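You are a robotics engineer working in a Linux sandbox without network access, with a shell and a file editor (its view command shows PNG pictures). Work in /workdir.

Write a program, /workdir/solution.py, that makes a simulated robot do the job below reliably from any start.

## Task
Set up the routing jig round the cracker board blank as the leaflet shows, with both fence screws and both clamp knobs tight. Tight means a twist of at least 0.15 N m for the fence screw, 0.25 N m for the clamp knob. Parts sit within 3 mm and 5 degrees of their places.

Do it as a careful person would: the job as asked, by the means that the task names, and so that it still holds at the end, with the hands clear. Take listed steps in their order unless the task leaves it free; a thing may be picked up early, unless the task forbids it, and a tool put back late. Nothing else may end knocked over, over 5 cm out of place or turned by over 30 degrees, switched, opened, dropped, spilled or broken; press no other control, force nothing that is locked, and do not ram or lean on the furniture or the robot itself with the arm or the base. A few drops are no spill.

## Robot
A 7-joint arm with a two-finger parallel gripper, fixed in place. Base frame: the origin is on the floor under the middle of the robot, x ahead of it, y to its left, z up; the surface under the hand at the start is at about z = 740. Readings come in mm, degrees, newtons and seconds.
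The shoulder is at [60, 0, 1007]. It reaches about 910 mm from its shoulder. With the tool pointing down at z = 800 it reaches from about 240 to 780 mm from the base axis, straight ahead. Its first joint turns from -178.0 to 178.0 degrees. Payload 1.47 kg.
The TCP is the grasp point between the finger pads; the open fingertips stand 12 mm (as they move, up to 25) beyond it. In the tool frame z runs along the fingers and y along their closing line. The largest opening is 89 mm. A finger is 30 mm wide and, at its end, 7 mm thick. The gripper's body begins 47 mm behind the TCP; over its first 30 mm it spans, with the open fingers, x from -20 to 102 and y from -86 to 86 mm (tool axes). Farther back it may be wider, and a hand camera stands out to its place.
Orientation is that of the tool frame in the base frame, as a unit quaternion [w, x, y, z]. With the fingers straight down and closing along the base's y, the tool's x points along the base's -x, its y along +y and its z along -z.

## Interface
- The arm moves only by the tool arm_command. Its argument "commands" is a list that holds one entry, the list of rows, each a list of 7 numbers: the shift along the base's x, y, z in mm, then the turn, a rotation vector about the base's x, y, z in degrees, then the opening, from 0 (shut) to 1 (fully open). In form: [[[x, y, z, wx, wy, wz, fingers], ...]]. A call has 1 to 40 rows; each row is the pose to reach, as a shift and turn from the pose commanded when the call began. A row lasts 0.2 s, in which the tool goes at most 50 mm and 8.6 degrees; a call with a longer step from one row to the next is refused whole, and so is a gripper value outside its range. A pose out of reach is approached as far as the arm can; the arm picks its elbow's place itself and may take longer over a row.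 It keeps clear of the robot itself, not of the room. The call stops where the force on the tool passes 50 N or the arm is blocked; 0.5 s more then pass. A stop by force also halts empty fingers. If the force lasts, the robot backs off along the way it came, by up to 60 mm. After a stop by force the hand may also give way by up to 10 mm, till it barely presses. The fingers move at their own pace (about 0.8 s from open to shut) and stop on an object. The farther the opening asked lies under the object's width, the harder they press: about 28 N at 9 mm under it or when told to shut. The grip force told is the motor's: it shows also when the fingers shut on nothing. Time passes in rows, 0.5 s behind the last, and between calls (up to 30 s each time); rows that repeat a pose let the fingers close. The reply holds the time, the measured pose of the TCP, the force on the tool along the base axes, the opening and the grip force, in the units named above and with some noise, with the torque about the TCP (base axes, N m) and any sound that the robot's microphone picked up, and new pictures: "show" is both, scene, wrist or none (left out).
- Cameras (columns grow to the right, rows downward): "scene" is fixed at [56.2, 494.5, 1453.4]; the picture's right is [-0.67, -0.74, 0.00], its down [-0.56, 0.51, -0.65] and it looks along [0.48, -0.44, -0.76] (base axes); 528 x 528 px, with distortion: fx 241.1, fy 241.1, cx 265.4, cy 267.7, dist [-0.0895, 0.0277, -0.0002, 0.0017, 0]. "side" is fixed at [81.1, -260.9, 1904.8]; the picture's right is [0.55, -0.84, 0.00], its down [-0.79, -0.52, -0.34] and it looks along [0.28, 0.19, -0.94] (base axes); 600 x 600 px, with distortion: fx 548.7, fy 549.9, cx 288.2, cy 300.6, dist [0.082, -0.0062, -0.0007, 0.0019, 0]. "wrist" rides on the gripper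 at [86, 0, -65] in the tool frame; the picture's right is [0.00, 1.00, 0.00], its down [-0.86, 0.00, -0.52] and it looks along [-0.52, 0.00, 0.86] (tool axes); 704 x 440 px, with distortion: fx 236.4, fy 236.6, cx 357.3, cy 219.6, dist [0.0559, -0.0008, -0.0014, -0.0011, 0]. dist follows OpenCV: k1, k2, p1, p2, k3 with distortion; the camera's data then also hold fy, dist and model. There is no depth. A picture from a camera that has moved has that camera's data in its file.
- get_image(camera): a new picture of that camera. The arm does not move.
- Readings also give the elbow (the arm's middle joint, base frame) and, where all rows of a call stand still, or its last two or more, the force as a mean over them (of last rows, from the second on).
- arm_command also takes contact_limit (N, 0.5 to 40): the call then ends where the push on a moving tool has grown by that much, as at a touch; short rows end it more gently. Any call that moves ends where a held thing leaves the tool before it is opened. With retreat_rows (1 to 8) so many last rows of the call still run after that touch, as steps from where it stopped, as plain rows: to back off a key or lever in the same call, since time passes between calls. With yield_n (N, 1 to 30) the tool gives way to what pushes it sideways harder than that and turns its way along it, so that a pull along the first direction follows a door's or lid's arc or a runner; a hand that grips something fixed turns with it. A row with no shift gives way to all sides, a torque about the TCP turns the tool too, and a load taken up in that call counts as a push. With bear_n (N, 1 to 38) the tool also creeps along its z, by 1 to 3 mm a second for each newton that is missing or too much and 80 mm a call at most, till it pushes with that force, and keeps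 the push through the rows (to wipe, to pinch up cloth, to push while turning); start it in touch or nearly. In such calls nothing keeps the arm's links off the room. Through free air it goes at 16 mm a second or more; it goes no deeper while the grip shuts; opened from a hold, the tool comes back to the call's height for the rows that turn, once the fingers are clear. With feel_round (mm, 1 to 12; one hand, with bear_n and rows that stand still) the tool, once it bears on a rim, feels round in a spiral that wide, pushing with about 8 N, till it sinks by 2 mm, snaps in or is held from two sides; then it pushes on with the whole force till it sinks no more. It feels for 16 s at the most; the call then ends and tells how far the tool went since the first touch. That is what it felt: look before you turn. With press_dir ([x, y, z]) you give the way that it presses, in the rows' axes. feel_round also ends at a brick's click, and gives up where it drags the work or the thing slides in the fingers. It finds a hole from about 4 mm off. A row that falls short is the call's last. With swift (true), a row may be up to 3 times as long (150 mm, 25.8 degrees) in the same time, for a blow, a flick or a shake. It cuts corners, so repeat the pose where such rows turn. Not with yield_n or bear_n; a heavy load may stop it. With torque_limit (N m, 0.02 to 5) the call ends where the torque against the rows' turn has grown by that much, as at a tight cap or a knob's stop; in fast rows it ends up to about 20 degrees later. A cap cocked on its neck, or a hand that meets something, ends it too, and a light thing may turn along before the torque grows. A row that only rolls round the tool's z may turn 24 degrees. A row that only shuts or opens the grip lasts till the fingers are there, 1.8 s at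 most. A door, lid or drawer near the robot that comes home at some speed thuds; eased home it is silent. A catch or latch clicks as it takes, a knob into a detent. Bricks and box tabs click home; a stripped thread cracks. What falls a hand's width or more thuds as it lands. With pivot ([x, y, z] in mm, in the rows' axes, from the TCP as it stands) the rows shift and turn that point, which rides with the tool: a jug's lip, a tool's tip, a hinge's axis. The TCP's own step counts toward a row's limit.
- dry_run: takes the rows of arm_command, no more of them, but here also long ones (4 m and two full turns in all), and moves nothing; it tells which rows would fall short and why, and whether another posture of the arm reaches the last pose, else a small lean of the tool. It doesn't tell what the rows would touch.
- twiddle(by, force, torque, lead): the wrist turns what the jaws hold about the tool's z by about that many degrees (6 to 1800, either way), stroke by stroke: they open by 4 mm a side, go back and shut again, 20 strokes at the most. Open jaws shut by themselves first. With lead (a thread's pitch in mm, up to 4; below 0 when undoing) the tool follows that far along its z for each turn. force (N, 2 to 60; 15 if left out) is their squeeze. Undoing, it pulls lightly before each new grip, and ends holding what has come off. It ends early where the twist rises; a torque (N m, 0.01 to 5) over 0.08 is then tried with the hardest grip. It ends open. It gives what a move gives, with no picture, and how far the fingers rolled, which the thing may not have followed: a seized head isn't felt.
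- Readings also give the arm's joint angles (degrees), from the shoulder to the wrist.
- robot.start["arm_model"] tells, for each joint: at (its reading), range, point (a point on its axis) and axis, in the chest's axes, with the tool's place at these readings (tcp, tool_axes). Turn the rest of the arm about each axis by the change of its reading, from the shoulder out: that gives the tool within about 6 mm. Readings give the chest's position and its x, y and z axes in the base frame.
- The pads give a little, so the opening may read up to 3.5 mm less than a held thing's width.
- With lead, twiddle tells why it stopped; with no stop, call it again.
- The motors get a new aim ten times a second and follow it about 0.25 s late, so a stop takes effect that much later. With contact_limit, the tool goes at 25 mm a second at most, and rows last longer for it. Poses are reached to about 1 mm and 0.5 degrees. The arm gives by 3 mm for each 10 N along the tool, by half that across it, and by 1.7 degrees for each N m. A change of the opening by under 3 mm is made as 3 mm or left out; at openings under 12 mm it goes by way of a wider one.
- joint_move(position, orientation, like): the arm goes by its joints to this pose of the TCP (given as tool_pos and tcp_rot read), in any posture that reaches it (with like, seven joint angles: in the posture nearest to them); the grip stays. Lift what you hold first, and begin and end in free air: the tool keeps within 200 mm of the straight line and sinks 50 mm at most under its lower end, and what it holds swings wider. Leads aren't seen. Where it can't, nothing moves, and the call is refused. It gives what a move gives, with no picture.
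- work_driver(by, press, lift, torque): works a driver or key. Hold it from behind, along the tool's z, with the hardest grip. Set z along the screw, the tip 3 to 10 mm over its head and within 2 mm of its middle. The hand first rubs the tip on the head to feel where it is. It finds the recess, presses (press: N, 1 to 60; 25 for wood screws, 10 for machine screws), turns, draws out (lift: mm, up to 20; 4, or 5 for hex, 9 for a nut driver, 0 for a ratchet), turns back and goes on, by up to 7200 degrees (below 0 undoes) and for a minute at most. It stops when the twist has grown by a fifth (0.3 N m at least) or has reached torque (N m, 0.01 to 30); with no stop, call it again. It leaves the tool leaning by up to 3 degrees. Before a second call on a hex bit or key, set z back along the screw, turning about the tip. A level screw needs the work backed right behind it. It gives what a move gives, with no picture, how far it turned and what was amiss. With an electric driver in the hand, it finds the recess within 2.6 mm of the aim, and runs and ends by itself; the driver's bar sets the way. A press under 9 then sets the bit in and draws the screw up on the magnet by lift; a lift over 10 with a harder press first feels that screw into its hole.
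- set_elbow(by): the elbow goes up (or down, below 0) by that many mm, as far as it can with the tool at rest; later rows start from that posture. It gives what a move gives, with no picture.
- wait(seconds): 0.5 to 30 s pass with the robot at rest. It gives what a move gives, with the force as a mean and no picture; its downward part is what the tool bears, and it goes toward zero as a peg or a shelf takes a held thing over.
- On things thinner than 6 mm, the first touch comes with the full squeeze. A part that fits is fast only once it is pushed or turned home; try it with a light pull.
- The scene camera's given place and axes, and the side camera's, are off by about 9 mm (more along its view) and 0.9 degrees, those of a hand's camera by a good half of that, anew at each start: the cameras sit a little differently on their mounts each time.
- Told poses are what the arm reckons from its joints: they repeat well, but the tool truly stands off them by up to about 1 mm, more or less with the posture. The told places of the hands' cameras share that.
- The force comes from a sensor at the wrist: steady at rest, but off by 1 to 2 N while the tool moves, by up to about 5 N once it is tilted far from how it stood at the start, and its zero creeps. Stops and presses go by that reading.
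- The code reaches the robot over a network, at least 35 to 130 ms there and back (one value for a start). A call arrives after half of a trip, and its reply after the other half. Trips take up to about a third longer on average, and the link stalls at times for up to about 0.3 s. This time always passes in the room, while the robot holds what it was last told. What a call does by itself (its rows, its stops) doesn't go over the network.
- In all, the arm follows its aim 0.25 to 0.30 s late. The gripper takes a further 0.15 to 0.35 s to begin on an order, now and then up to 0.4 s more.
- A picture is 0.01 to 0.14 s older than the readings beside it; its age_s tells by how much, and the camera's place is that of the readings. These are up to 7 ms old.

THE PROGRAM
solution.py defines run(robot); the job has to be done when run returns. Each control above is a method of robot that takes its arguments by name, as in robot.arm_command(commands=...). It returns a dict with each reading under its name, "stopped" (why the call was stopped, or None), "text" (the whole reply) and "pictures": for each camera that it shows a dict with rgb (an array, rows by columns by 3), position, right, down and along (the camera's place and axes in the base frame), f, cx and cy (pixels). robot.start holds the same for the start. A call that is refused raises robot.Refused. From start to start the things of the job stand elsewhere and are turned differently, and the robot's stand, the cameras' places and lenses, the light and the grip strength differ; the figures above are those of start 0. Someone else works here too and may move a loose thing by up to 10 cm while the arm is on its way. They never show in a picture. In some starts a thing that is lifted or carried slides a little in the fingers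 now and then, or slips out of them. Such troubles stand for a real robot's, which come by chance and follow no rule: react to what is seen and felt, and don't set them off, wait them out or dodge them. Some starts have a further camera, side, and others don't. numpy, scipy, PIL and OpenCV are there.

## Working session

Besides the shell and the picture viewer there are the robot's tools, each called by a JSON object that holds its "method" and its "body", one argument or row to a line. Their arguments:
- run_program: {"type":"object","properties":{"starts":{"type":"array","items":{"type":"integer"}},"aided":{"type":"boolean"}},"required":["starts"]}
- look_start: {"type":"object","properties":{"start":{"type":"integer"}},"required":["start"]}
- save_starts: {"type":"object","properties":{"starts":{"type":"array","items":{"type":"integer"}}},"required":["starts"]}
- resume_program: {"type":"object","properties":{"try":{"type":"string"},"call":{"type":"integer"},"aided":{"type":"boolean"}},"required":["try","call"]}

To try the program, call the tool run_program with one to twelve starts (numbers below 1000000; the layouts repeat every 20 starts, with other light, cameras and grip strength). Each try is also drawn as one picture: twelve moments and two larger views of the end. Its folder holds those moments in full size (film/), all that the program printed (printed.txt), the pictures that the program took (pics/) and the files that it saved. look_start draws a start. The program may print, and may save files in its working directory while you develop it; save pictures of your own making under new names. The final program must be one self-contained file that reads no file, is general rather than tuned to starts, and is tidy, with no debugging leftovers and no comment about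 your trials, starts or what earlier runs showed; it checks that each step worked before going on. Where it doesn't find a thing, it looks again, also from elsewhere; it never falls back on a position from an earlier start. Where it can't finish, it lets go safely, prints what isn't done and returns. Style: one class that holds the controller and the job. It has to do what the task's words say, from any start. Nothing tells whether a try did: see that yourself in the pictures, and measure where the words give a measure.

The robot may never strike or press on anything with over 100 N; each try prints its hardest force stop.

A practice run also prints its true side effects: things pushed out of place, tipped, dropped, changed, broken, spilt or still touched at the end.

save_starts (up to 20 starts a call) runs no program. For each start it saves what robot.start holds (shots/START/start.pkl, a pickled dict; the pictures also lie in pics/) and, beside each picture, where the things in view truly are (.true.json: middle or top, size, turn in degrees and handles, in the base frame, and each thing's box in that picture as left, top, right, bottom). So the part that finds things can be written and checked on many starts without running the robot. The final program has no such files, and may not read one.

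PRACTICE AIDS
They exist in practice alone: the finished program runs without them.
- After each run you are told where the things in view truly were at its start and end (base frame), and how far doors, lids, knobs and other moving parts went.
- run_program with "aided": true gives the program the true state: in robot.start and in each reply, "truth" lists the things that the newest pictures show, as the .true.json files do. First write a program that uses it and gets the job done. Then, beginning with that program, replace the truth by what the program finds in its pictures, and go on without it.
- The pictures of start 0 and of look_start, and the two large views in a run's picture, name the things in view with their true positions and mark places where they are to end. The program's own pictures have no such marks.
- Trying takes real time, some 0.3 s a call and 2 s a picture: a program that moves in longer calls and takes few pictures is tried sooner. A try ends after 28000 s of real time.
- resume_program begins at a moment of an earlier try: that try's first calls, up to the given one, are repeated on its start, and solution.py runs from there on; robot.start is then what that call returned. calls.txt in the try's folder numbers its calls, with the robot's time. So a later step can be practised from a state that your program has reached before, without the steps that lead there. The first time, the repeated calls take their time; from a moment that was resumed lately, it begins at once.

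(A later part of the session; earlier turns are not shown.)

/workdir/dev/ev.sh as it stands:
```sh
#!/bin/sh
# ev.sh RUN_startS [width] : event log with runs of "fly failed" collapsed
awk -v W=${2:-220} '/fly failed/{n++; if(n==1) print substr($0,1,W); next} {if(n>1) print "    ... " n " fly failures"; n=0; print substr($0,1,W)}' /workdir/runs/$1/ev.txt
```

{"method": "run_program", "body": {
  "starts": [302,303,304,308,310,313,314,315,319,306],
  "aided": true
}}

```text
start 302: the program ran to its end; ended at 2264 s after 1298 calls; force stops 0; side effects: none; picture: runs/025_start302/film.png
truly, at the start (base frame, mm): routing jig base middle [463.0, 329.0, 783.0], turned -45.0 degrees; drilled fence middle [64.0, 501.0, 759.0], turned -42.0 degrees; stop peg middle [493.0, 75.0, 754.0], turned 28.0 degrees; stop peg middle [806.0, 105.0, 763.0], turned -135.0 degrees; stop peg middle [651.0, -86.0, 763.0], turned 23.0 degrees; cracker board blank middle [130.0, 574.0, 759.0], turned -42.0 degrees; trough template middle [215.0, 667.0, 767.0], turned -42.0 degrees; heel post middle [651.0, 67.0, 772.0], turned 172.0 degrees; hold-down bar middle [686.0, 99.0, 757.0], turned -45.0 degrees; heel post middle [602.0, 103.0, 772.0], turned -50.0 degrees; hold-down bar middle [739.0, 152.0, 757.0], turned -45.0 degrees; fence screw middle [679.0, -134.0, 754.0], turned -104.0 degrees; fence screw middle [745.0, -163.0, 751.0], turned -82.0 degrees; clamp knob middle [546.0, -45.0, 756.0], turned 145.0 degrees; clamp knob middle [774.0, -6.0, 762.0], turned -159.0 degrees; second routing jig parts board middle [725.0, 32.0, 764.0], turned -45.0 degrees
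truly, at the end (base frame, mm): routing jig base middle [463.0, 329.0, 783.0], turned -45.0 degrees; drilled fence middle [494.0, 360.0, 770.0], turned -45.0 degrees; stop peg middle [347.0, 423.0, 761.0], turned 152.0 degrees; stop peg middle [360.0, 353.0, 761.0], turned -87.0 degrees; stop peg middle [488.0, 226.0, 761.0], turned 90.0 degrees; cracker board blank middle [453.0, 318.0, 770.0], turned -45.0 degrees; trough template middle [455.0, 321.0, 786.0], turned -45.0 degrees; heel post middle [601.0, 170.0, 770.0], turned 134.0 degrees; hold-down bar middle [328.0, 443.0, 800.0], turned -44.0 degrees; heel post middle [304.0, 467.0, 770.0], turned 54.0 degrees; hold-down bar middle [577.0, 194.0, 800.0], turned -44.0 degrees; fence screw middle [535.0, 337.0, 771.0], turned -22.0 degrees; fence screw middle [472.0, 401.0, 771.0], turned 109.0 degrees; clamp knob middle [328.0, 443.0, 821.0], turned 175.0 degrees; clamp knob middle [577.0, 194.0, 821.0], turned -176.0 degrees; leaflet middle [641.0, 496.0, 873.0], turned -42.0 degrees
The jig is set up, with both screws and both knobs tight.

start 303: the program ran to its end; ended at 2300 s after 1311 calls; force stops 0; side effects: none; picture: runs/025_start303/film.png
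truly, at the start (base frame, mm): routing jig base middle [463.0, 329.0, 783.0], turned -45.0 degrees; drilled fence middle [76.0, 551.0, 759.0], turned -48.0 degrees; stop peg middle [461.0, 89.0, 754.0], turned -8.0 degrees; stop peg middle [750.0, 50.0, 763.0], turned 76.0 degrees; stop peg middle [612.0, -62.0, 763.0], turned -108.0 degrees; cracker board blank middle [149.0, 616.0, 759.0], turned -48.0 degrees; trough template middle [243.0, 701.0, 767.0], turned -48.0 degrees; heel post middle [599.0, 17.0, 760.0], turned -84.0 degrees; hold-down bar middle [695.0, 102.0, 757.0], turned -46.0 degrees; heel post middle [607.0, 95.0, 772.0], turned 176.0 degrees; hold-down bar middle [749.0, 154.0, 757.0], turned -46.0 degrees; fence screw middle [685.0, -79.0, 754.0], turned -134.0 degrees; fence screw middle [758.0, -125.0, 754.0], turned -36.0 degrees; clamp knob middle [707.0, -26.0, 762.0], turned -46.0 degrees; clamp knob middle [788.0, -81.0, 762.0], turned 160.0 degrees; leaflet middle [687.0, 536.0, 873.0], turned -55.0 degrees
truly, at the end (base frame, mm): routing jig base middle [463.0, 328.0, 783.0], turned -45.0 degrees; drilled fence middle [494.0, 359.0, 770.0], turned -45.0 degrees; stop peg middle [347.0, 423.0, 761.0], turned 133.0 degrees; stop peg middle [360.0, 353.0, 761.0], turned 82.0 degrees; stop peg middle [487.0, 225.0, 761.0], turned -77.0 degrees; cracker board blank middle [451.0, 318.0, 770.0], turned -45.0 degrees; trough template middle [455.0, 321.0, 786.0], turned -45.0 degrees; heel post middle [601.0, 169.0, 770.0], turned -101.0 degrees; hold-down bar middle [328.0, 443.0, 800.0], turned -44.0 degrees; heel post middle [304.0, 466.0, 770.0], turned -78.0 degrees; hold-down bar middle [576.0, 193.0, 800.0], turned -44.0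 degrees; fence screw middle [535.0, 337.0, 771.0], turned 21.0 degrees; fence screw middle [471.0, 401.0, 771.0], turned -94.0 degrees; clamp knob middle [328.0, 442.0, 821.0], turned -12.0 degrees; clamp knob middle [577.0, 193.0, 821.0], turned 164.0 degrees; leaflet middle [687.0, 536.0, 873.0], turned -55.0 degrees
The jig is set up, with both screws and both knobs tight.

start 304: the program ran to its end; ended at 2210 s after 1292 calls; force stops 0; side effects: none; picture: runs/025_start304/film.png
truly, at the start (base frame, mm): routing jig base middle [392.0, 400.0, 783.0], turned -45.0 degrees; drilled fence middle [6.0, 537.0, 759.0], turned -24.0 degrees; stop peg middle [431.0, 177.0, 754.0], turned -176.0 degrees; stop peg middle [589.0, 17.0, 763.0], turned 114.0 degrees; stop peg middle [679.0, 107.0, 763.0], turned 37.0 degrees; cracker board blank middle [61.0, 659.0, 759.0], turned 140.0 degrees; trough template middle [168.0, 734.0, 767.0], turned -45.0 degrees; heel post middle [464.0, 150.0, 751.0], turned -62.0 degrees; hold-down bar middle [621.0, 162.0, 757.0], turned -43.0 degrees; heel post middle [602.0, 125.0, 772.0], turned -10.0 degrees; hold-down bar middle [702.0, 193.0, 757.0], turned 164.0 degrees; fence screw middle [659.0, -100.0, 754.0], turned 15.0 degrees; fence screw middle [760.0, 27.0, 754.0], turned 41.0 degrees; clamp knob middle [620.0, 55.0, 762.0], turned 155.0 degrees; clamp knob middle [698.0, 48.0, 762.0], turned 47.0 degrees; second routing jig parts board middle [663.0, 97.0, 764.0], turned -43.0 degrees
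truly, at the end (base frame, mm): routing jig base middle [392.0, 399.0, 783.0], turned -45.0 degrees; drilled fence middle [423.0, 430.0, 770.0], turned -45.0 degrees; stop peg middle [276.0, 493.0, 761.0], turned 162.0 degrees; stop peg middle [417.0, 296.0, 761.0], turned 104.0 degrees; stop peg middle [289.0, 423.0, 761.0], turned 66.0 degrees; cracker board blank middle [382.0, 389.0, 770.0], turned 135.0 degrees; trough template middle [385.0, 392.0, 786.0], turned -45.0 degrees; heel post middle [233.0, 537.0, 770.0], turned -28.0 degrees; hold-down bar middle [257.0, 513.0, 800.0], turned -44.0 degrees; heel post middle [530.0, 240.0, 770.0], turned -57.0 degrees; hold-down bar middle [506.0, 264.0, 800.0], turned 135.0 degrees; fence screw middle [401.0, 471.0, 771.0], turned -85.0 degrees; fence screw middle [464.0, 408.0, 771.0], turned 82.0 degrees; clamp knob middle [257.0, 513.0, 821.0], turned -171.0 degrees; clamp knob middle [506.0, 264.0, 821.0], turned 49.0 degrees; leaflet middle [544.0, 667.0, 873.0], turned -47.0 degrees
The jig is set up, with both screws and both knobs tight.

start 308: the program ran to its end; ended at 2472 s after 1410 calls; force stops 0; side effects: none; picture: runs/025_start308/film.png
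truly, at the start (base frame, mm): routing jig base middle [510.0, -95.0, 783.0], turned -90.0 degrees; drilled fence middle [374.0, 317.0, 759.0], turned -93.0 degrees; stop peg middle [328.0, -271.0, 754.0], turned 119.0 degrees; stop peg middle [341.0, -402.0, 763.0], turned -61.0 degrees; stop peg middle [321.0, -518.0, 763.0], turned -111.0 degrees; cracker board blank middle [472.0, 312.0, 759.0], turned -93.0 degrees; trough template middle [599.0, 306.0, 767.0], turned -93.0 degrees; heel post middle [394.0, -394.0, 772.0], turned 114.0 degrees; hold-down bar middle [505.0, -415.0, 757.0], turned -90.0 degrees; heel post middle [389.0, -317.0, 763.0], turned -88.0 degrees; hold-down bar middle [582.0, -451.0, 757.0], turned -88.0 degrees; fence screw middle [604.0, -564.0, 754.0], turned 7.0 degrees; fence screw middle [329.0, -605.0, 754.0], turned -130.0 degrees; clamp knob middle [459.0, -521.0, 762.0], turned -82.0 degrees; clamp knob middle [497.0, -624.0, 762.0], turned 8.0 degrees; orange tee hex key middle [545.0, -570.0, 797.0], turned -90.0 degrees
truly, at the end (base frame, mm): routing jig base middle [510.0, -95.0, 783.0], turned -90.0 degrees; drilled fence middle [553.0, -95.0, 770.0], turned -90.0 degrees; stop peg middle [454.0, -5.0, 761.0], turned -2.0 degrees; stop peg middle [454.0, -185.0, 761.0], turned -89.0 degrees; cracker board blank middle [494.0, -94.0, 770.0], turned -90.0 degrees; trough template middle [499.0, -95.0, 786.0], turned -90.0 degrees; heel post middle [495.0, -305.0, 770.0], turned 91.0 degrees; hold-down bar middle [495.0, 82.0, 800.0], turned -89.0 degrees; heel post middle [495.0, 115.0, 770.0], turned 27.0 degrees; hold-down bar middle [494.0, -271.0, 800.0], turned -89.0 degrees; fence screw middle [567.0, -50.0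, 771.0], turned -138.0 degrees; fence screw middle [567.0, -140.0, 771.0], turned 14.0 degrees; clamp knob middle [495.0, 81.0, 821.0], turned -54.0 degrees; clamp knob middle [495.0, -271.0, 821.0], turned -38.0 degrees; leaflet middle [785.0, -111.0, 873.0], turned -95.0 degrees
The jig is set up, with both screws and both knobs tight.

start 310: the program ran to its end; ended at 2202 s after 1265 calls; force stops 0; side effects: none; picture: runs/025_start310/film.png
truly, at the start (base frame, mm): routing jig base middle [460.0, -95.0, 783.0], turned -90.0 degrees; drilled fence middle [292.0, 320.0, 759.0], turned -92.0 degrees; stop peg middle [332.0, -252.0, 754.0], turned 33.0 degrees; stop peg middle [289.0, -470.0, 763.0], turned 15.0 degrees; stop peg middle [460.0, -530.0, 763.0], turned 143.0 degrees; cracker board blank middle [390.0, 316.0, 759.0], turned -92.0 degrees; trough template middle [517.0, 311.0, 767.0], turned -92.0 degrees; heel post middle [352.0, -355.0, 772.0], turned 149.0 degrees; hold-down bar middle [449.0, -428.0, 757.0], turned -121.0 degrees; heel post middle [373.0, -412.0, 772.0], turned -178.0 degrees; hold-down bar middle [530.0, -415.0, 757.0], turned -90.0 degrees; fence screw middle [328.0, -571.0, 754.0], turned -132.0 degrees; fence screw middle [300.0, -610.0, 766.0], turned -90.0 degrees; clamp knob middle [375.0, -515.0, 762.0], turned -90.0 degrees; clamp knob middle [366.0, -620.0, 762.0], turned 95.0 degrees; orange tee hex key middle [495.0, -570.0, 797.0], turned -90.0 degrees
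truly, at the end (base frame, mm): routing jig base middle [460.0, -95.0, 783.0], turned -90.0 degrees; drilled fence middle [503.0, -95.0, 770.0], turned -90.0 degrees; stop peg middle [445.0, 54.0, 761.0], turned 166.0 degrees; stop peg middle [404.0, -5.0, 761.0], turned 56.0 degrees; stop peg middle [404.0, -185.0, 761.0], turned 170.0 degrees; cracker board blank middle [444.0, -94.0, 770.0], turned -90.0 degrees; trough template middle [449.0, -95.0, 786.0], turned -90.0 degrees; heel post middle [444.0, 115.0, 770.0], turned -80.0 degrees; hold-down bar middle [445.0, -270.0, 800.0], turned -90.0 degrees; heel post middle [445.0, -305.0, 770.0], turned 164.0 degrees; hold-down bar middle [445.0, 82.0, 800.0], turned -90.0 degrees; fence screw middle [517.0, -140.0, 771.0], turned 85.0 degrees; fence screw middle [517.0, -50.0, 771.0], turned -58.0 degrees; clamp knob middle [445.0, 81.0, 821.0], turned -50.0 degrees; clamp knob middle [445.0, -271.0, 821.0], turned 98.0 degrees; leaflet middle [756.0, -54.0, 873.0], turned -80.0 degrees
The jig is set up, with both screws and both knobs tight.

start 313: the program ran to its end; ended at 2666 s after 1518 calls; force stops 0; side effects: none; picture: runs/025_start313/film.png
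truly, at the start (base frame, mm): routing jig base middle [428.0, 364.0, 783.0], turned -45.0 degrees; drilled fence middle [44.0, 546.0, 759.0], turned -39.0 degrees; stop peg middle [464.0, 151.0, 754.0], turned 159.0 degrees; stop peg middle [495.0, 69.0, 763.0], turned 34.0 degrees; stop peg middle [552.0, -4.0, 763.0], turned -88.0 degrees; cracker board blank middle [106.0, 623.0, 759.0], turned -39.0 degrees; trough template middle [185.0, 721.0, 767.0], turned -39.0 degrees; heel post middle [541.0, 64.0, 772.0], turned -148.0 degrees; hold-down bar middle [651.0, 134.0, 757.0], turned -45.0 degrees; heel post middle [597.0, 123.0, 772.0], turned -70.0 degrees; hold-down bar middle [707.0, 223.0, 757.0], turned 49.0 degrees; fence screw middle [663.0, -122.0, 754.0], turned -127.0 degrees; fence screw middle [706.0, -119.0, 754.0], turned -68.0 degrees; clamp knob middle [665.0, 7.0, 762.0], turned -45.0 degrees; clamp knob middle [759.0, -49.0, 762.0], turned -94.0 degrees
truly, at the end (base frame, mm): routing jig base middle [428.0, 364.0, 783.0], turned -45.0 degrees; drilled fence middle [459.0, 395.0, 770.0], turned -45.0 degrees; stop peg middle [312.0, 460.0, 774.0], turned 2.0 degrees; stop peg middle [452.0, 261.0, 761.0], turned 92.0 degrees; stop peg middle [324.0, 388.0, 761.0], turned 8.0 degrees; cracker board blank middle [417.0, 353.0, 770.0], turned -45.0 degrees; trough template middle [420.0, 357.0, 786.0], turned -45.0 degrees; heel post middle [268.0, 502.0, 770.0], turned 101.0 degrees; hold-down bar middle [541.0, 229.0, 800.0], turned -45.0 degrees; heel post middle [566.0, 205.0, 770.0], turned -107.0 degrees; hold-down bar middle [292.0, 478.0, 800.0], turned 135.0 degrees; fence screw middle [500.0, 373.0, 771.0], turned -54.0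 degrees; fence screw middle [436.0, 436.0, 771.0], turned -85.0 degrees; clamp knob middle [293.0, 478.0, 821.0], turned -5.0 degrees; clamp knob middle [541.0, 229.0, 821.0], turned -98.0 degrees; leaflet middle [625.0, 569.0, 873.0], turned -42.0 degrees
The jig is set up, with both screws and both knobs tight.

start 314: the program ran to its end; ended at 2574 s after 1526 calls; force stops 0; side effects: none; picture: runs/025_start314/film.png
truly, at the start (base frame, mm): routing jig base middle [510.0, -45.0, 783.0], turned -90.0 degrees; drilled fence middle [342.0, 251.0, 759.0], turned -93.0 degrees; stop peg middle [335.0, -201.0, 754.0], turned -174.0 degrees; stop peg middle [337.0, -311.0, 763.0], turned 87.0 degrees; stop peg middle [499.0, -475.0, 763.0], turned 157.0 degrees; cracker board blank middle [478.0, 363.0, 759.0], turned -93.0 degrees; trough template middle [604.0, 357.0, 767.0], turned -93.0 degrees; heel post middle [435.0, -374.0, 772.0], turned -16.0 degrees; hold-down bar middle [507.0, -394.0, 757.0], turned 92.0 degrees; heel post middle [456.0, -415.0, 772.0], turned 74.0 degrees; hold-down bar middle [580.0, -365.0, 757.0], turned -90.0 degrees; fence screw middle [350.0, -500.0, 766.0], turned -90.0 degrees; fence screw middle [384.0, -541.0, 754.0], turned 127.0 degrees; clamp knob middle [425.0, -465.0, 762.0], turned -90.0 degrees; clamp knob middle [441.0, -560.0, 762.0], turned 42.0 degrees; second routing jig parts board middle [485.0, -440.0, 764.0], turned -90.0 degrees
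truly, at the end (base frame, mm): routing jig base middle [510.0, -45.0, 783.0], turned -90.0 degrees; drilled fence middle [554.0, -45.0, 770.0], turned -90.0 degrees; stop peg middle [495.0, 104.0, 761.0], turned -51.0 degrees; stop peg middle [454.0, 45.0, 761.0], turned 141.0 degrees; stop peg middle [454.0, -135.0, 761.0], turned -170.0 degrees; cracker board blank middle [496.0, -44.0, 770.0], turned -90.0 degrees; trough template middle [500.0, -45.0, 786.0], turned -90.0 degrees; heel post middle [495.0, 165.0, 770.0], turned 110.0 degrees; hold-down bar middle [495.0, -220.0, 800.0], turned 90.0 degrees; heel post middle [495.0, -255.0, 770.0], turned 62.0 degrees; hold-down bar middle [495.0, 132.0, 800.0], turned -90.0 degrees; fence screw middle [567.0, -90.0, 771.0], turned -62.0 degrees; fence screw middle [567.0, 0.0, 771.0], turned -154.0 degrees; clamp knob middle [495.0, 131.0, 821.0], turned -52.0 degrees; clamp knob middle [495.0, -221.0, 821.0], turned 39.0 degrees; leaflet middle [817.0, -141.0, 873.0], turned -92.0 degrees
The jig is set up, with both screws and both knobs tight.

start 315: the program ran to its end; ended at 2378 s after 1342 calls; force stops 0; side effects: none; picture: runs/025_start315/film.png
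truly, at the start (base frame, mm): routing jig base middle [510.0, -145.0, 783.0], turned -90.0 degrees; drilled fence middle [357.0, 82.0, 758.0], turned 97.0 degrees; stop peg middle [631.0, -438.0, 763.0], turned -18.0 degrees; stop peg middle [540.0, -554.0, 763.0], turned 12.0 degrees; stop peg middle [321.0, -500.0, 763.0], turned 89.0 degrees; cracker board blank middle [461.0, 250.0, 759.0], turned -90.0 degrees; trough template middle [587.0, 250.0, 767.0], turned -90.0 degrees; heel post middle [446.0, -509.0, 772.0], turned 175.0 degrees; hold-down bar middle [505.0, -465.0, 757.0], turned -90.0 degrees; heel post middle [397.0, -480.0, 772.0], turned -134.0 degrees; hold-down bar middle [580.0, -465.0, 757.0], turned -90.0 degrees; fence screw middle [333.0, -582.0, 754.0], turned 165.0 degrees; fence screw middle [366.0, -637.0, 754.0], turned -126.0 degrees; clamp knob middle [323.0, -317.0, 753.0], turned 6.0 degrees; clamp knob middle [490.0, -594.0, 762.0], turned 20.0 degrees; second routing jig parts board middle [485.0, -540.0, 764.0], turned -90.0 degrees
truly, at the end (base frame, mm): routing jig base middle [510.0, -145.0, 783.0], turned -90.0 degrees; drilled fence middle [554.0, -145.0, 770.0], turned -90.0 degrees; stop peg middle [495.0, 4.0, 761.0], turned 116.0 degrees; stop peg middle [454.0, -235.0, 761.0], turned 2.0 degrees; stop peg middle [455.0, -55.0, 761.0], turned 144.0 degrees; cracker board blank middle [494.0, -144.0, 770.0], turned -90.0 degrees; trough template middle [499.0, -145.0, 786.0], turned -90.0 degrees; heel post middle [495.0, -355.0, 770.0], turned 158.0 degrees; hold-down bar middle [496.0, 32.0, 800.0], turned -90.0 degrees; heel post middle [495.0, 65.0, 770.0], turned -5.0 degrees; hold-down bar middle [495.0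, -321.0, 800.0], turned -89.0 degrees; fence screw middle [567.0, -190.0, 771.0], turned 92.0 degrees; fence screw middle [567.0, -100.0, 771.0], turned -161.0 degrees; clamp knob middle [495.0, 31.0, 821.0], turned 10.0 degrees; clamp knob middle [495.0, -321.0, 821.0], turned 13.0 degrees; leaflet middle [791.0, -169.0, 873.0], turned -95.0 degrees
The jig is set up, with both screws and both knobs tight.

start 319: the program ran to its end; ended at 1527 s after 767 calls; force stops 0; side effects: none; picture: runs/025_start319/film.png
truly, at the start (base frame, mm): routing jig base middle [510.0, -145.0, 783.0], turned -90.0 degrees; drilled fence middle [366.0, 214.0, 759.0], turned -98.0 degrees; stop peg middle [387.0, -347.0, 754.0], turned -38.0 degrees; stop peg middle [417.0, -556.0, 763.0], turned 50.0 degrees; stop peg middle [361.0, -302.0, 754.0], turned -59.0 degrees; cracker board blank middle [476.0, 280.0, 759.0], turned -85.0 degrees; trough template middle [607.0, 260.0, 767.0], turned -90.0 degrees; heel post middle [417.0, -425.0, 772.0], turned -90.0 degrees; hold-down bar middle [505.0, -465.0, 757.0], turned -90.0 degrees; heel post middle [448.0, -492.0, 772.0], turned -109.0 degrees; hold-down bar middle [580.0, -465.0, 757.0], turned -90.0 degrees; fence screw middle [591.0, -614.0, 754.0], turned -67.0 degrees; fence screw middle [343.0, -582.0, 754.0], turned 77.0 degrees; clamp knob middle [324.0, -368.0, 753.0], turned -154.0 degrees; clamp knob middle [452.0, -676.0, 762.0], turned -125.0 degrees
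truly, at the end (base frame, mm): routing jig base middle [510.0, -145.0, 783.0], turned -90.0 degrees; drilled fence middle [554.0, -145.0, 770.0], turned -90.0 degrees; stop peg middle [387.0, -347.0, 754.0], turned -38.0 degrees; stop peg middle [417.0, -556.0, 763.0], turned 50.0 degrees; stop peg middle [361.0, -302.0, 754.0], turned -59.0 degrees; cracker board blank middle [476.0, 280.0, 759.0], turned -85.0 degrees; trough template middle [607.0, 260.0, 767.0], turned -90.0 degrees; heel post middle [417.0, -425.0, 772.0], turned -90.0 degrees; hold-down bar middle [522.0, -562.0, 757.0], turned -90.0 degrees; heel post middle [448.0, -492.0, 772.0], turned -109.0 degrees; hold-down bar middle [580.0, -465.0, 757.0], turned -90.0 degrees; fence screw middle [455.0, -146.0, 765.0], turned -35.0 degrees; fence screw middle [567.0, -190.0, 771.0], turned 109.0 degrees; clamp knob middle [324.0, -368.0, 753.0], turned -154.0 degrees; clamp knob middle [452.0, -676.0, 762.0], turned -125.0 degrees; leaflet middle [776.0, -240.0, 873.0], turned -91.0 degrees
Stopped: the key did not go into its place. Not done: screw, peg, blank, template, post, bar, knob.

start 306: the program ran to its end; ended at 2550 s after 1501 calls; force stops 0; side effects: none; picture: runs/025_start306/film.png
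truly, at the start (base frame, mm): routing jig base middle [460.0, 5.0, 783.0], turned -90.0 degrees; drilled fence middle [334.0, 377.0, 759.0], turned -87.0 degrees; stop peg middle [445.0, -409.0, 763.0], turned 138.0 degrees; stop peg middle [277.0, -379.0, 763.0], turned 7.0 degrees; stop peg middle [553.0, -410.0, 763.0], turned -139.0 degrees; cracker board blank middle [465.0, 422.0, 759.0], turned -89.0 degrees; trough template middle [591.0, 425.0, 767.0], turned -89.0 degrees; heel post middle [300.0, -212.0, 763.0], turned 110.0 degrees; hold-down bar middle [455.0, -315.0, 757.0], turned -90.0 degrees; heel post middle [340.0, -292.0, 772.0], turned -161.0 degrees; hold-down bar middle [548.0, -298.0, 757.0], turned 11.0 degrees; fence screw middle [431.0, -485.0, 754.0], turned -64.0 degrees; fence screw middle [464.0, -503.0, 754.0], turned -94.0 degrees; clamp knob middle [357.0, -400.0, 762.0], turned 80.0 degrees; clamp knob middle [310.0, -555.0, 756.0], turned -58.0 degrees; leaflet middle [738.0, -10.0, 873.0], turned -97.0 degrees
truly, at the end (base frame, mm): routing jig base middle [460.0, 5.0, 783.0], turned -90.0 degrees; drilled fence middle [504.0, 5.0, 770.0], turned -90.0 degrees; stop peg middle [445.0, 154.0, 761.0], turned -142.0 degrees; stop peg middle [404.0, -85.0, 761.0], turned -30.0 degrees; stop peg middle [405.0, 95.0, 761.0], turned -89.0 degrees; cracker board blank middle [446.0, 5.0, 770.0], turned -90.0 degrees; trough template middle [449.0, 5.0, 786.0], turned -90.0 degrees; heel post middle [445.0, 215.0, 770.0], turned -137.0 degrees; hold-down bar middle [445.0, -171.0, 800.0], turned -90.0 degrees; heel post middle [445.0, -205.0, 770.0], turned 148.0 degrees; hold-down bar middle [446.0, 181.0, 800.0], turned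 90.0 degrees; fence screw middle [517.0, -40.0, 771.0], turned -21.0 degrees; fence screw middle [517.0, 50.0, 771.0], turned -57.0 degrees; clamp knob middle [445.0, 181.0, 821.0], turned 122.0 degrees; clamp knob middle [445.0, -171.0, 821.0], turned -68.0 degrees; leaflet middle [738.0, -10.0, 873.0], turned -97.0 degrees
The jig is set up, with both screws and both knobs tight.
```

```bash
cd /workdir; for r in runs/025_*; do echo $r $(tail -1 $r/ev.txt); done; sh dev/ev.sh 025_start313 330 | sed -n '/== peg/,/== post/p'
```

```text
runs/025_start302 #1298 2263s END 3456s real fe 3 sc> sc 3 T sc> sc 3 T D D ke 3 pe 4 pe 3 pe 4 bl 5 te 4 po 3 po 3 ba 3 ba 3 kn 6 T kn 3 T
runs/025_start303 #1311 2299s END 3492s real moved notaken fe 3 sc> sc 3 T sc> sc 3 T D D ke 3 pe LOST pe 3 pe 3 pe 3 bl 3 te 4 po 3 po> LOST po 3 ba 3 ba 3 kn 3 T kn 3 T
runs/025_start304 #1292 2209s END 3190s real fe 3 sc> sc 3 T sc> sc 3 T D D ke 3 pe 3 pe 3 pe 3 bl 3 te 4 po> po 3 po 3 ba 3 ba 3 kn 3 T kn 4 T
runs/025_start306 #1501 2550s END 3490s real fe 3 sc 3 T sc 3 T D D ke 3 pe 3 pe LOST pe 3 moved notaken pe> LOST pe> pe LOST notaken notaken notaken pe> pe 3 bl 3 te 14 po 4 po 3 ba 4 ba 3 kn 3 T kn 3 T
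runs/025_start308 #1410 2471s END 3579s real fe 3 noplan sc> sc 3 T noplan noplan ke 3 sc> ke 3 sc 3 T D D ke 3 pe 3 pe 3 pe 3 bl 3 te 3 po 3 po 3 noplan notaken ba 3 ba 3 kn 3 T kn 3 T
runs/025_start310 #1265 2201s END 3006s real fe 3 sc 3 T T sc 3 T D D ke 3 pe 3 pe 3 pe 4 bl 3 te 3 po 4 po 3 ba 3 ba 3 kn 3 T kn 4 T
runs/025_start313 #1518 2666s END 3856s real fe 3 sc> sc 3 T sc> sc 3 T D D ke 3 pe LOST pe 3 moved notaken pe> pe 3 pe 3 bl 3 te 3 po> po 4 po 3 ba LOST ba 3 ba 4 kn 4 T kn 3 T
runs/025_start314 #1526 2574s END 3599s real fe 3 sc 3 T sc> sc 3 T D D ke 28 ke> ke 5 pe 4 pe 3 pe 3 bl 3 te 4 po 3 po 3 ba 3 ba 3 kn 3 T kn 4 T
runs/025_start315 #1342 2377s END 3781s real fe 3 sc> sc 3 T sc> sc 3 T D D ke 3 pe 3 pe 3 pe 3 bl LOST bl 3 te 4 po 3 po 3 ba LOST ba 4 ba 3 kn 3 T kn 3 T
runs/025_start319 #767 1527s END 1736s real fe 3 sc 3 T noplan noplan ke LOST ke 3 sc> ke 4 ke 3 noplan ke 3 notaken notaken notaken notaken notaken notaken notaken noplan
#474 887s == peg [-148.5  -15.     1. ] 1341s real
#481 902s  inspect 8 peg 0.63 [ 176.1 -124.4   -6. ] t0 y-2.4 err [-0.6  1.  -0.5] t0
#481 902s   take cost 3.7 tilt -10 wr 7 open 32/16 load [-1.1 -0.  23.9] drop 3.7 gap 8.4 -> tilt -10 wr 74 [-148.  -15.    1.]
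#489 921s   gripped 15.6 off [ 0.4  0.1 -0.6] F [ 0.5 -0.5 -0.1]
#490 924s    STOP stopped in row 8: the held thing left the tool; the commanded pose is now the measured one [ 0.3 -0.1 -0.4]
#490 924s   carry FAILED [ 175.1 -126.8   57.5] [-145.9  -15.    51.2] 0.0
#490 924s   LOST peg [ 175.1 -126.8   57.5]
#498 939s   scan 9 [ 176.  -124.4    0. ] (200, 200) peg:0.73,0.66,0.65
#505 951s  inspect 10 peg 0.66 [ 215.5 -145.7  -13.9] t0 y-1.8 err [-0.8 -0.  -8.4] t180
#505 951s   take cost 3.9 tilt -10 wr -1 open 32/16 load [-1.1  0.  23.9] drop 3.7 gap 2.6 -> tilt -10 wr 74 [-148.  -15.    1.]
#519 978s   gripped 16.0 off [ 0.5 -0.8  0.9] F [ 0.2 -0.9  2.5]
#542 1010s   insert True [0.1 0.6 8.8][-0 0 -0] [0.1 0.6 8.8][-0 0 0] [-0.1 1.1 5.2][0 -1 4]
#549 1023s  seen_at 5 peg 0.67 [-149.3  -14.5   -4.6] t3 y115.7 err [ -0.8  -0.2 -19. ] t180 miss [-0.8  0.5 -5.6]
#557 1035s  inspect 11 peg 0.61 [-149.1  -14.4    3. ] t0 y127.7 err [ -0.6  -0.2 -11.5] t180
#557 1035s == peg [-90.  -55.5   1. ] 1486s real
#564 1047s  inspect 12 peg 0.55 [ 347.9 -172.8    3. ] t0 y-3.7 err [-1.4  0.2 -0.5] t0
#564 1047s   take cost 8.1 tilt -0 wr 88 open 23/16 load [10.  0. 24.] drop 1.2 gap 13.0 -> tilt 0 wr 79 [-90. -56.   1.]
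#571 1064s   MOVED? 76 err [-85.4 -10.8   5.5] t90
#571 1064s   take FAILED
#578 1075s   scan 14 [ 347.9 -172.8    3. ] (160, 160) peg:0.71,0.69
#578 1075s  inspect 13 NONE for peg 0.42 [ 347.9 -172.8    3. ] t0 y-3.7 err [-85.4 -10.8   5.5] t90
#585 1090s  inspect 15 peg 0.66 [ 399.8 -105.    -3.3] t90 y97.3 err [-0.8  0.5 -0.8] t90
#585 1090s   take cost 5.2 tilt -0 wr -40 open 32/16 load [18.5  0.  20.5] drop 0.0 gap 3.2 -> tilt 0 wr -65 [ 80. -55.   8.]
#599 1119s   gripped 16.0 off [0.6 0.8 0.1] F [ 0.5 -0.2 -0.6]
#613 1145s  inspect 16 peg 0.63 [ 80.  -55.9   7.7] t90 y103.4 err [-1.1  0.3 -0.8] t90
#613 1145s   take cost 19.9 tilt -59 wr -69 open 32/16 load [-4.7 -0.  29.1] drop 6.8 gap 0.9 -> tilt 31 wr -98 [-90. -56.   1.]
#631 1173s   gripped 15.6 off [-0.3 -0.   0. ] F [ 0.2 -0.8  2.5]
#654 1203s   insert True [-0.3 -0.1 9.2][0 0 0] [-0.3 -0.1 9.2][0 0 -0] [0.1 -0.2 6 ][0 -0 -0]
#661 1216s  seen_at 6 peg 0.60 [-89.6 -56.1   0.1] t3 y175.6 err [-1.1  0.2 -1.4] t0 miss [ 0.4 -0.6 -0.9]
#661 1216s == peg [ 90.  -55.5   1. ] 1654s real
#668 1229s  inspect 17 peg 0.57 [ 256.9 -161.     3. ] t0 y0.3 err [-0.4 -0.  -0.5] t0
#668 1229s   take cost 5.6 tilt -0 wr -55 open 27/16 load [10. -0. 24.] drop 1.2 gap 13.0 -> tilt 0 wr -19 [ 90. -56.   1.]
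#682 1253s   gripped 15.6 off [-0.3  0.  -0.8] F [ 0.7 -0.2 -0.8]
#705 1283s   insert True [0.7 0.4 8.3][3 -0 1] [0.7 0.4 8.2][2 -0 1] [0.8 0.3 1.5][0 -1 1]
#712 1295s  seen_at 7 peg 0.72 [ 90.3 -55.2  -0.5] t4 y63.2 err [-0.3  0.5 -2. ] t0 miss [ 0.3  0.3 -1.5]
#712 1295s == blank [  0. -15.  10.] 1731s real
#719 1308s  inspect 18 blank 0.71 [-410.   -45.3   -1. ] t0 y6.3 err [-0.9 -0.5 -0.5] t0
#719 1308s   take cost 22.6 tilt -0 wr 55 open 80/64 load [ 0.   0.  18.2] drop 12.7 gap 8.5 -> tilt 0 wr 90 [  0. -15.  10.]
#733 1329s   gripped 64.0 off [-0.4  0.3 -0.5] F [ 0.5  0.3 -0.5]
#756 1360s   insert True [0.4 -0.1 16.2][0 0 0] [0.4 -0.1 16.2][0 0 0] [0.4 0.6 12.9][-0 0 2]
#763 1372s  seen_at 8 blank 0.74 [  0.5 -15.5   7.8] t1 y0.1 err [-0.7  0.2 -2.6] t0 miss [ 0.5 -0.5 -2.2]
#763 1372s == template [ 0.  -9.5 26. ] 1799s real
#770 1387s  inspect 19 template 0.58 [-424.3   80.7    6. ] t0 y6.3 err [-0.8  0.7 -1.5] t0
#770 1387s   take cost 16.3 tilt -30 wr 63 open 57/41 load [ -0.  -36.   19.9] drop 5.9 gap 6.3 -> tilt -30 wr 90 [  0. -10.  26.]
#784 1409s   gripped 40.8 off [0.  0.  0.5] F [ 1.  -0.3 -0.7]
#802 1435s   insert True [-0.1 -0.2 11.3][0 -0 0] [-0.1 -0.2 11.3][-0 -0 -0] [0.2 -0.5 4.9][0 -0 0]
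#809 1449s  seen_at 9 template 0.82 [ 0.1 -9.9 24.6] t1 y-0.2 err [-1.   0.4 -1.9] t0 miss [ 0.1 -0.4 -1.4]
#809 1449s == post [-210.   -15.     9.5] 1879s real
```

```bash
cd /workdir; sh dev/ev.sh 025_start319 300 | tail -62
```

```text
#339 657s   scan 11 [474.7  33.9   0. ] (200, 200) key:0.70
#346 669s  inspect 12 key 0.74 [475.7  34.3  76. ] t0 y-0.4 err [ 1.2  0.5 38.8] t0
#346 669s   take cost 9.9 tilt 30 wr 141 open 36/20 load [-3.  0.  9.] drop 0.0 gap 20.0 -> tilt 30 wr 101 [-45.  57.  87.]
#357 691s   gripped 20.0 off [ 0.3 -0.   0.5] F [-0.1 -1.   0.1]
#360 700s   gauge 82 c [-2.9  0.   9.2] [3.4 0.  0.6] tip [1. 0. 2.] mid err [ 1.7 -0.2  0.8] t1
#377 726s   insert True [0.3 -0.4 11.1][-0 0 -0] [0.3 -0.4 11.1][-0 0 -0] [0.3 -0.4 -0.3][0 -0 0]
#384 741s  seen_at 3 key 0.46 [-44.1  55.   77.8] t4 y-0.8 err [-1.4  0.2 44.7] t0 miss [ 0.9 -2.  -9.2]
#391 754s  inspect 13 screw 0.56 [469.   80.1  -5.4] t83 y-60.8 err [1.  1.3 0.4] t83
#391 754s   take cost 33.8 tilt -30 wr 27 open 18/7 load [-15.2  -0.   19.4] drop 0.0 gap 1.0 -> tilt -30 wr 49 [ -0. -55.   6.]
#406 803s   gripped 6.4 off [ 0.6  0.5 -2. ] F [ 1.2 -1.5  1.6]
#414 822s == key [475.1  34.5  76. ] 1088s real
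#421 834s  inspect 14 key 0.84 [-44.6  57.1  71.3] t0 y-1.3 err [ 0.8  0.8 38.1] t0
#421 834s   take cost 5.8 tilt 30 wr 99 open 36/20 load [-3.  0.  9.] drop 0.0 gap 20.0 -> tilt 30 wr 142 [475.  34.  76.]
#435 861s   gripped 20.0 off [ 0.1 -0.1  1.1] F [ 0.3 -1.7  2.6]
#438 869s   gauge 93 c [-2.1  0.   9.8] [11.7  0.  -8.9] tip [ 15.5   0.  -11.3] mid err [14.3 -0.1 -9.5] t0
#463 909s   insert True [-0.1 0.3 30.9][-0 1 -1] [-0.1 0.3 30.8][-0 0 -0] [0.2 0.7 1.7][-1 -0 4] [0 0.9 1.6][-1 -1 5]
#472 928s  seen_at 4 key 0.04 [476.2  33.6  75.3] t1 y-0.2 err [31.5 -9.  76.1] t90 miss [ 1.1 -0.8 -0.7]
#479 939s   scan 16 [475.2  35.5  77.6] (160, 160) key:0.68
#479 939s  inspect 15 NONE for key 0.36 [475.2  35.5  77.6] t0 y-0.1 err [33.4 -8.  78.4] t90
#486 953s  inspect 17 key 0.60 [432.8  23.3   0.3] t61 y-120.7 
#486 953s   take cost 15.9 tilt -30 wr -70 open 83/76 load [-4.   0.  11.9] drop 0.0 gap 1.0 -> tilt 31 wr -128 [475.  34.  76.]
#500 980s   gripped 76.0 off [ 0.7  0.8 -1.6] F [ 0.4 -1.3  2. ]
#501 983s   gauge False c [-3.4  0.  12.3] [0. 0. 0.] tip [0. 0. 0.] mid err [ 12.6  -1.7 -32.4] t90
#524 1022s   insert True [0.6 -0.1 30.6][0 -0 0] [0.6 -0.1 30.6][0 -0 0] [0.7 0.5 0.1][1 -0 0]
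#531 1035s  seen_at 5 key 0.00 [475.6  34.2  79.7] t9 y180.0 err [-93.9  22.5  80.5] t90 miss [ 0.5 -0.2  3.7]
#538 1047s   scan 19 [475.8  34.9  76. ] (160, 160) key:0.51
#538 1047s  inspect 18 NONE for key 0.36 [475.8  34.9  76. ] t0 y-179.8 err [-93.2  22.4  76.8] t90
#545 1062s  inspect 20 key 0.52 [484.4  96.1   1.1] t60 y159.8 err [-32.   13.9   1.9] t90
#545 1062s  NO PLAN 3
#552 1076s  inspect 21 key 0.58 [482.7  93.6  -0.1] t67 y158.3 err [-34.5  15.5   0.7] t90
#552 1076s   take cost 19.9 tilt -38 wr 27 open 92/76 load [-8.  -0.  11.9] drop 0.0 gap 1.2 -> tilt 29 wr -128 [475.  34.  76.]
#563 1098s   gripped 76.4 off [-0.1 -0.1 -1.9] F [ 0.5 -2.6  3.1]
#564 1101s   gauge False c [-7.9 -0.  12. ] [0. 0. 0.] tip [0. 0. 0.] mid err [ 21.2  -4.3 -30.1] t90
#590 1144s   insert True [0.1 0.3 30.9][0 -0 0] [0.1 0.3 30.9][0 -0 0] [-0  0 -0.1][0 -1 0]
#597 1157s  seen_at 6 key 0.00 [478.5  33.5  73.3] t3 y-1.1 err [-91.6  -5.3  74.1] t90 miss [ 3.4 -0.9 -2.7]
#614 1182s   scan 22 [-0. 30.  0.] (600, 270) fence: blank:0.63 template:0.60 key:0.84 bar:0.70,0.68 knob:0.77,0.55 post:0.59,0.54 peg:0.69,0.67,0.64 screw:0.56 socket:0.88,0.84,0.81,0.79,0.70,0.53,0.42
#621 1226s  inspect 23 key 0.73 [474.5  88.8  -0.5] t7 y2.5 err [-36.3  -1.2   0.4] t90
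#621 1226s   take cost 27.6 tilt -30 wr -39 open 31/20 load [-1.   0.  24.8] drop 0.0 gap 0.8 -> tilt -31 wr -38 [475.  34.  76.]
#640 1259s   gripped 23.9 off [0.1 0.3 2. ] F [ 0.1 -1.   2.2]
#642 1263s   take FAILED
#649 1278s  inspect 24 key 0.71 [476.2  87.9  -0.2] t10 y-3.3 err [-36.2   3.1   0.6] t90
#649 1278s   take cost 30.5 tilt -58 wr -45 open 31/20 load [-10.2   0.   21. ] drop 0.0 gap 1.4 -> tilt -61 wr -38 [475.  34.  76.]
#663 1308s   take FAILED
#670 1322s  inspect 25 key 0.73 [476.8  84.6  -0.4] t7 y-3.7 err [-36.5   3.5   0.4] t90
#670 1322s   take cost 32.3 tilt -30 wr -45 open 31/20 load [-1.   0.  24.8] drop 0.0 gap 0.8 -> tilt -31 wr -38 [475.  34.  76.]
#683 1347s   gripped 23.7 off [0.1 0.1 2.5] F [ 0.5 -1.4  2. ]
#685 1351s   take FAILED
#692 1364s  inspect 26 key 0.70 [477.4  83.5  -0.3] t9 y-9.7 err [-35.6   7.8   0.5] t90
#692 1364s   take cost 35.8 tilt -58 wr -51 open 31/20 load [-10.2   0.   21. ] drop 0.0 gap 1.6 -> tilt -62 wr -38 [475.  34.  76.]
#709 1398s   take FAILED
#716 1411s  inspect 27 key 0.77 [476.6  81.3  -0. ] t6 y-10.2 err [-35.8   7.6   0.8] t90
#716 1411s   take cost 38.6 tilt -58 wr -52 open 31/20 load [-8.3 -0.  21. ] drop 0.0 gap 1.0 -> tilt -60 wr -38 [475.  34.  76.]
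#727 1436s   take FAILED
#734 1450s  inspect 28 key 0.72 [476.5  79.7   0.5] t0 y-10.0 err [-35.4   6.7   1.3] t90
#734 1450s   take cost 39.0 tilt -63 wr -51 open 31/20 load [-6.2  0.  18.8] drop 0.0 gap 0.9 -> tilt -63 wr -38 [475.  34.  76.]
#743 1473s   take FAILED
#750 1486s  inspect 29 key 0.70 [476.3  77.5  -0.1] t7 y-10.3 err [-35.6   6.9   0.7] t90
#750 1486s   take cost 47.3 tilt -58 wr -51 open 31/20 load [-8.3  0.  21.7] drop 0.0 gap 1.0 -> tilt -61 wr -38 [475.  34.  76.]
#759 1509s   take FAILED
#766 1521s  inspect 30 key 0.70 [477.3  74.9   1.7] t16 y-11.4 err [-35.2   7.9   2.5] t90
#766 1521s  NO PLAN 4
#767 1527s END 1736s real fe 3 sc 3 T noplan noplan ke LOST ke 3 sc> ke 4 ke 3 noplan ke 3 notaken notaken notaken notaken notaken notaken notaken noplan
```

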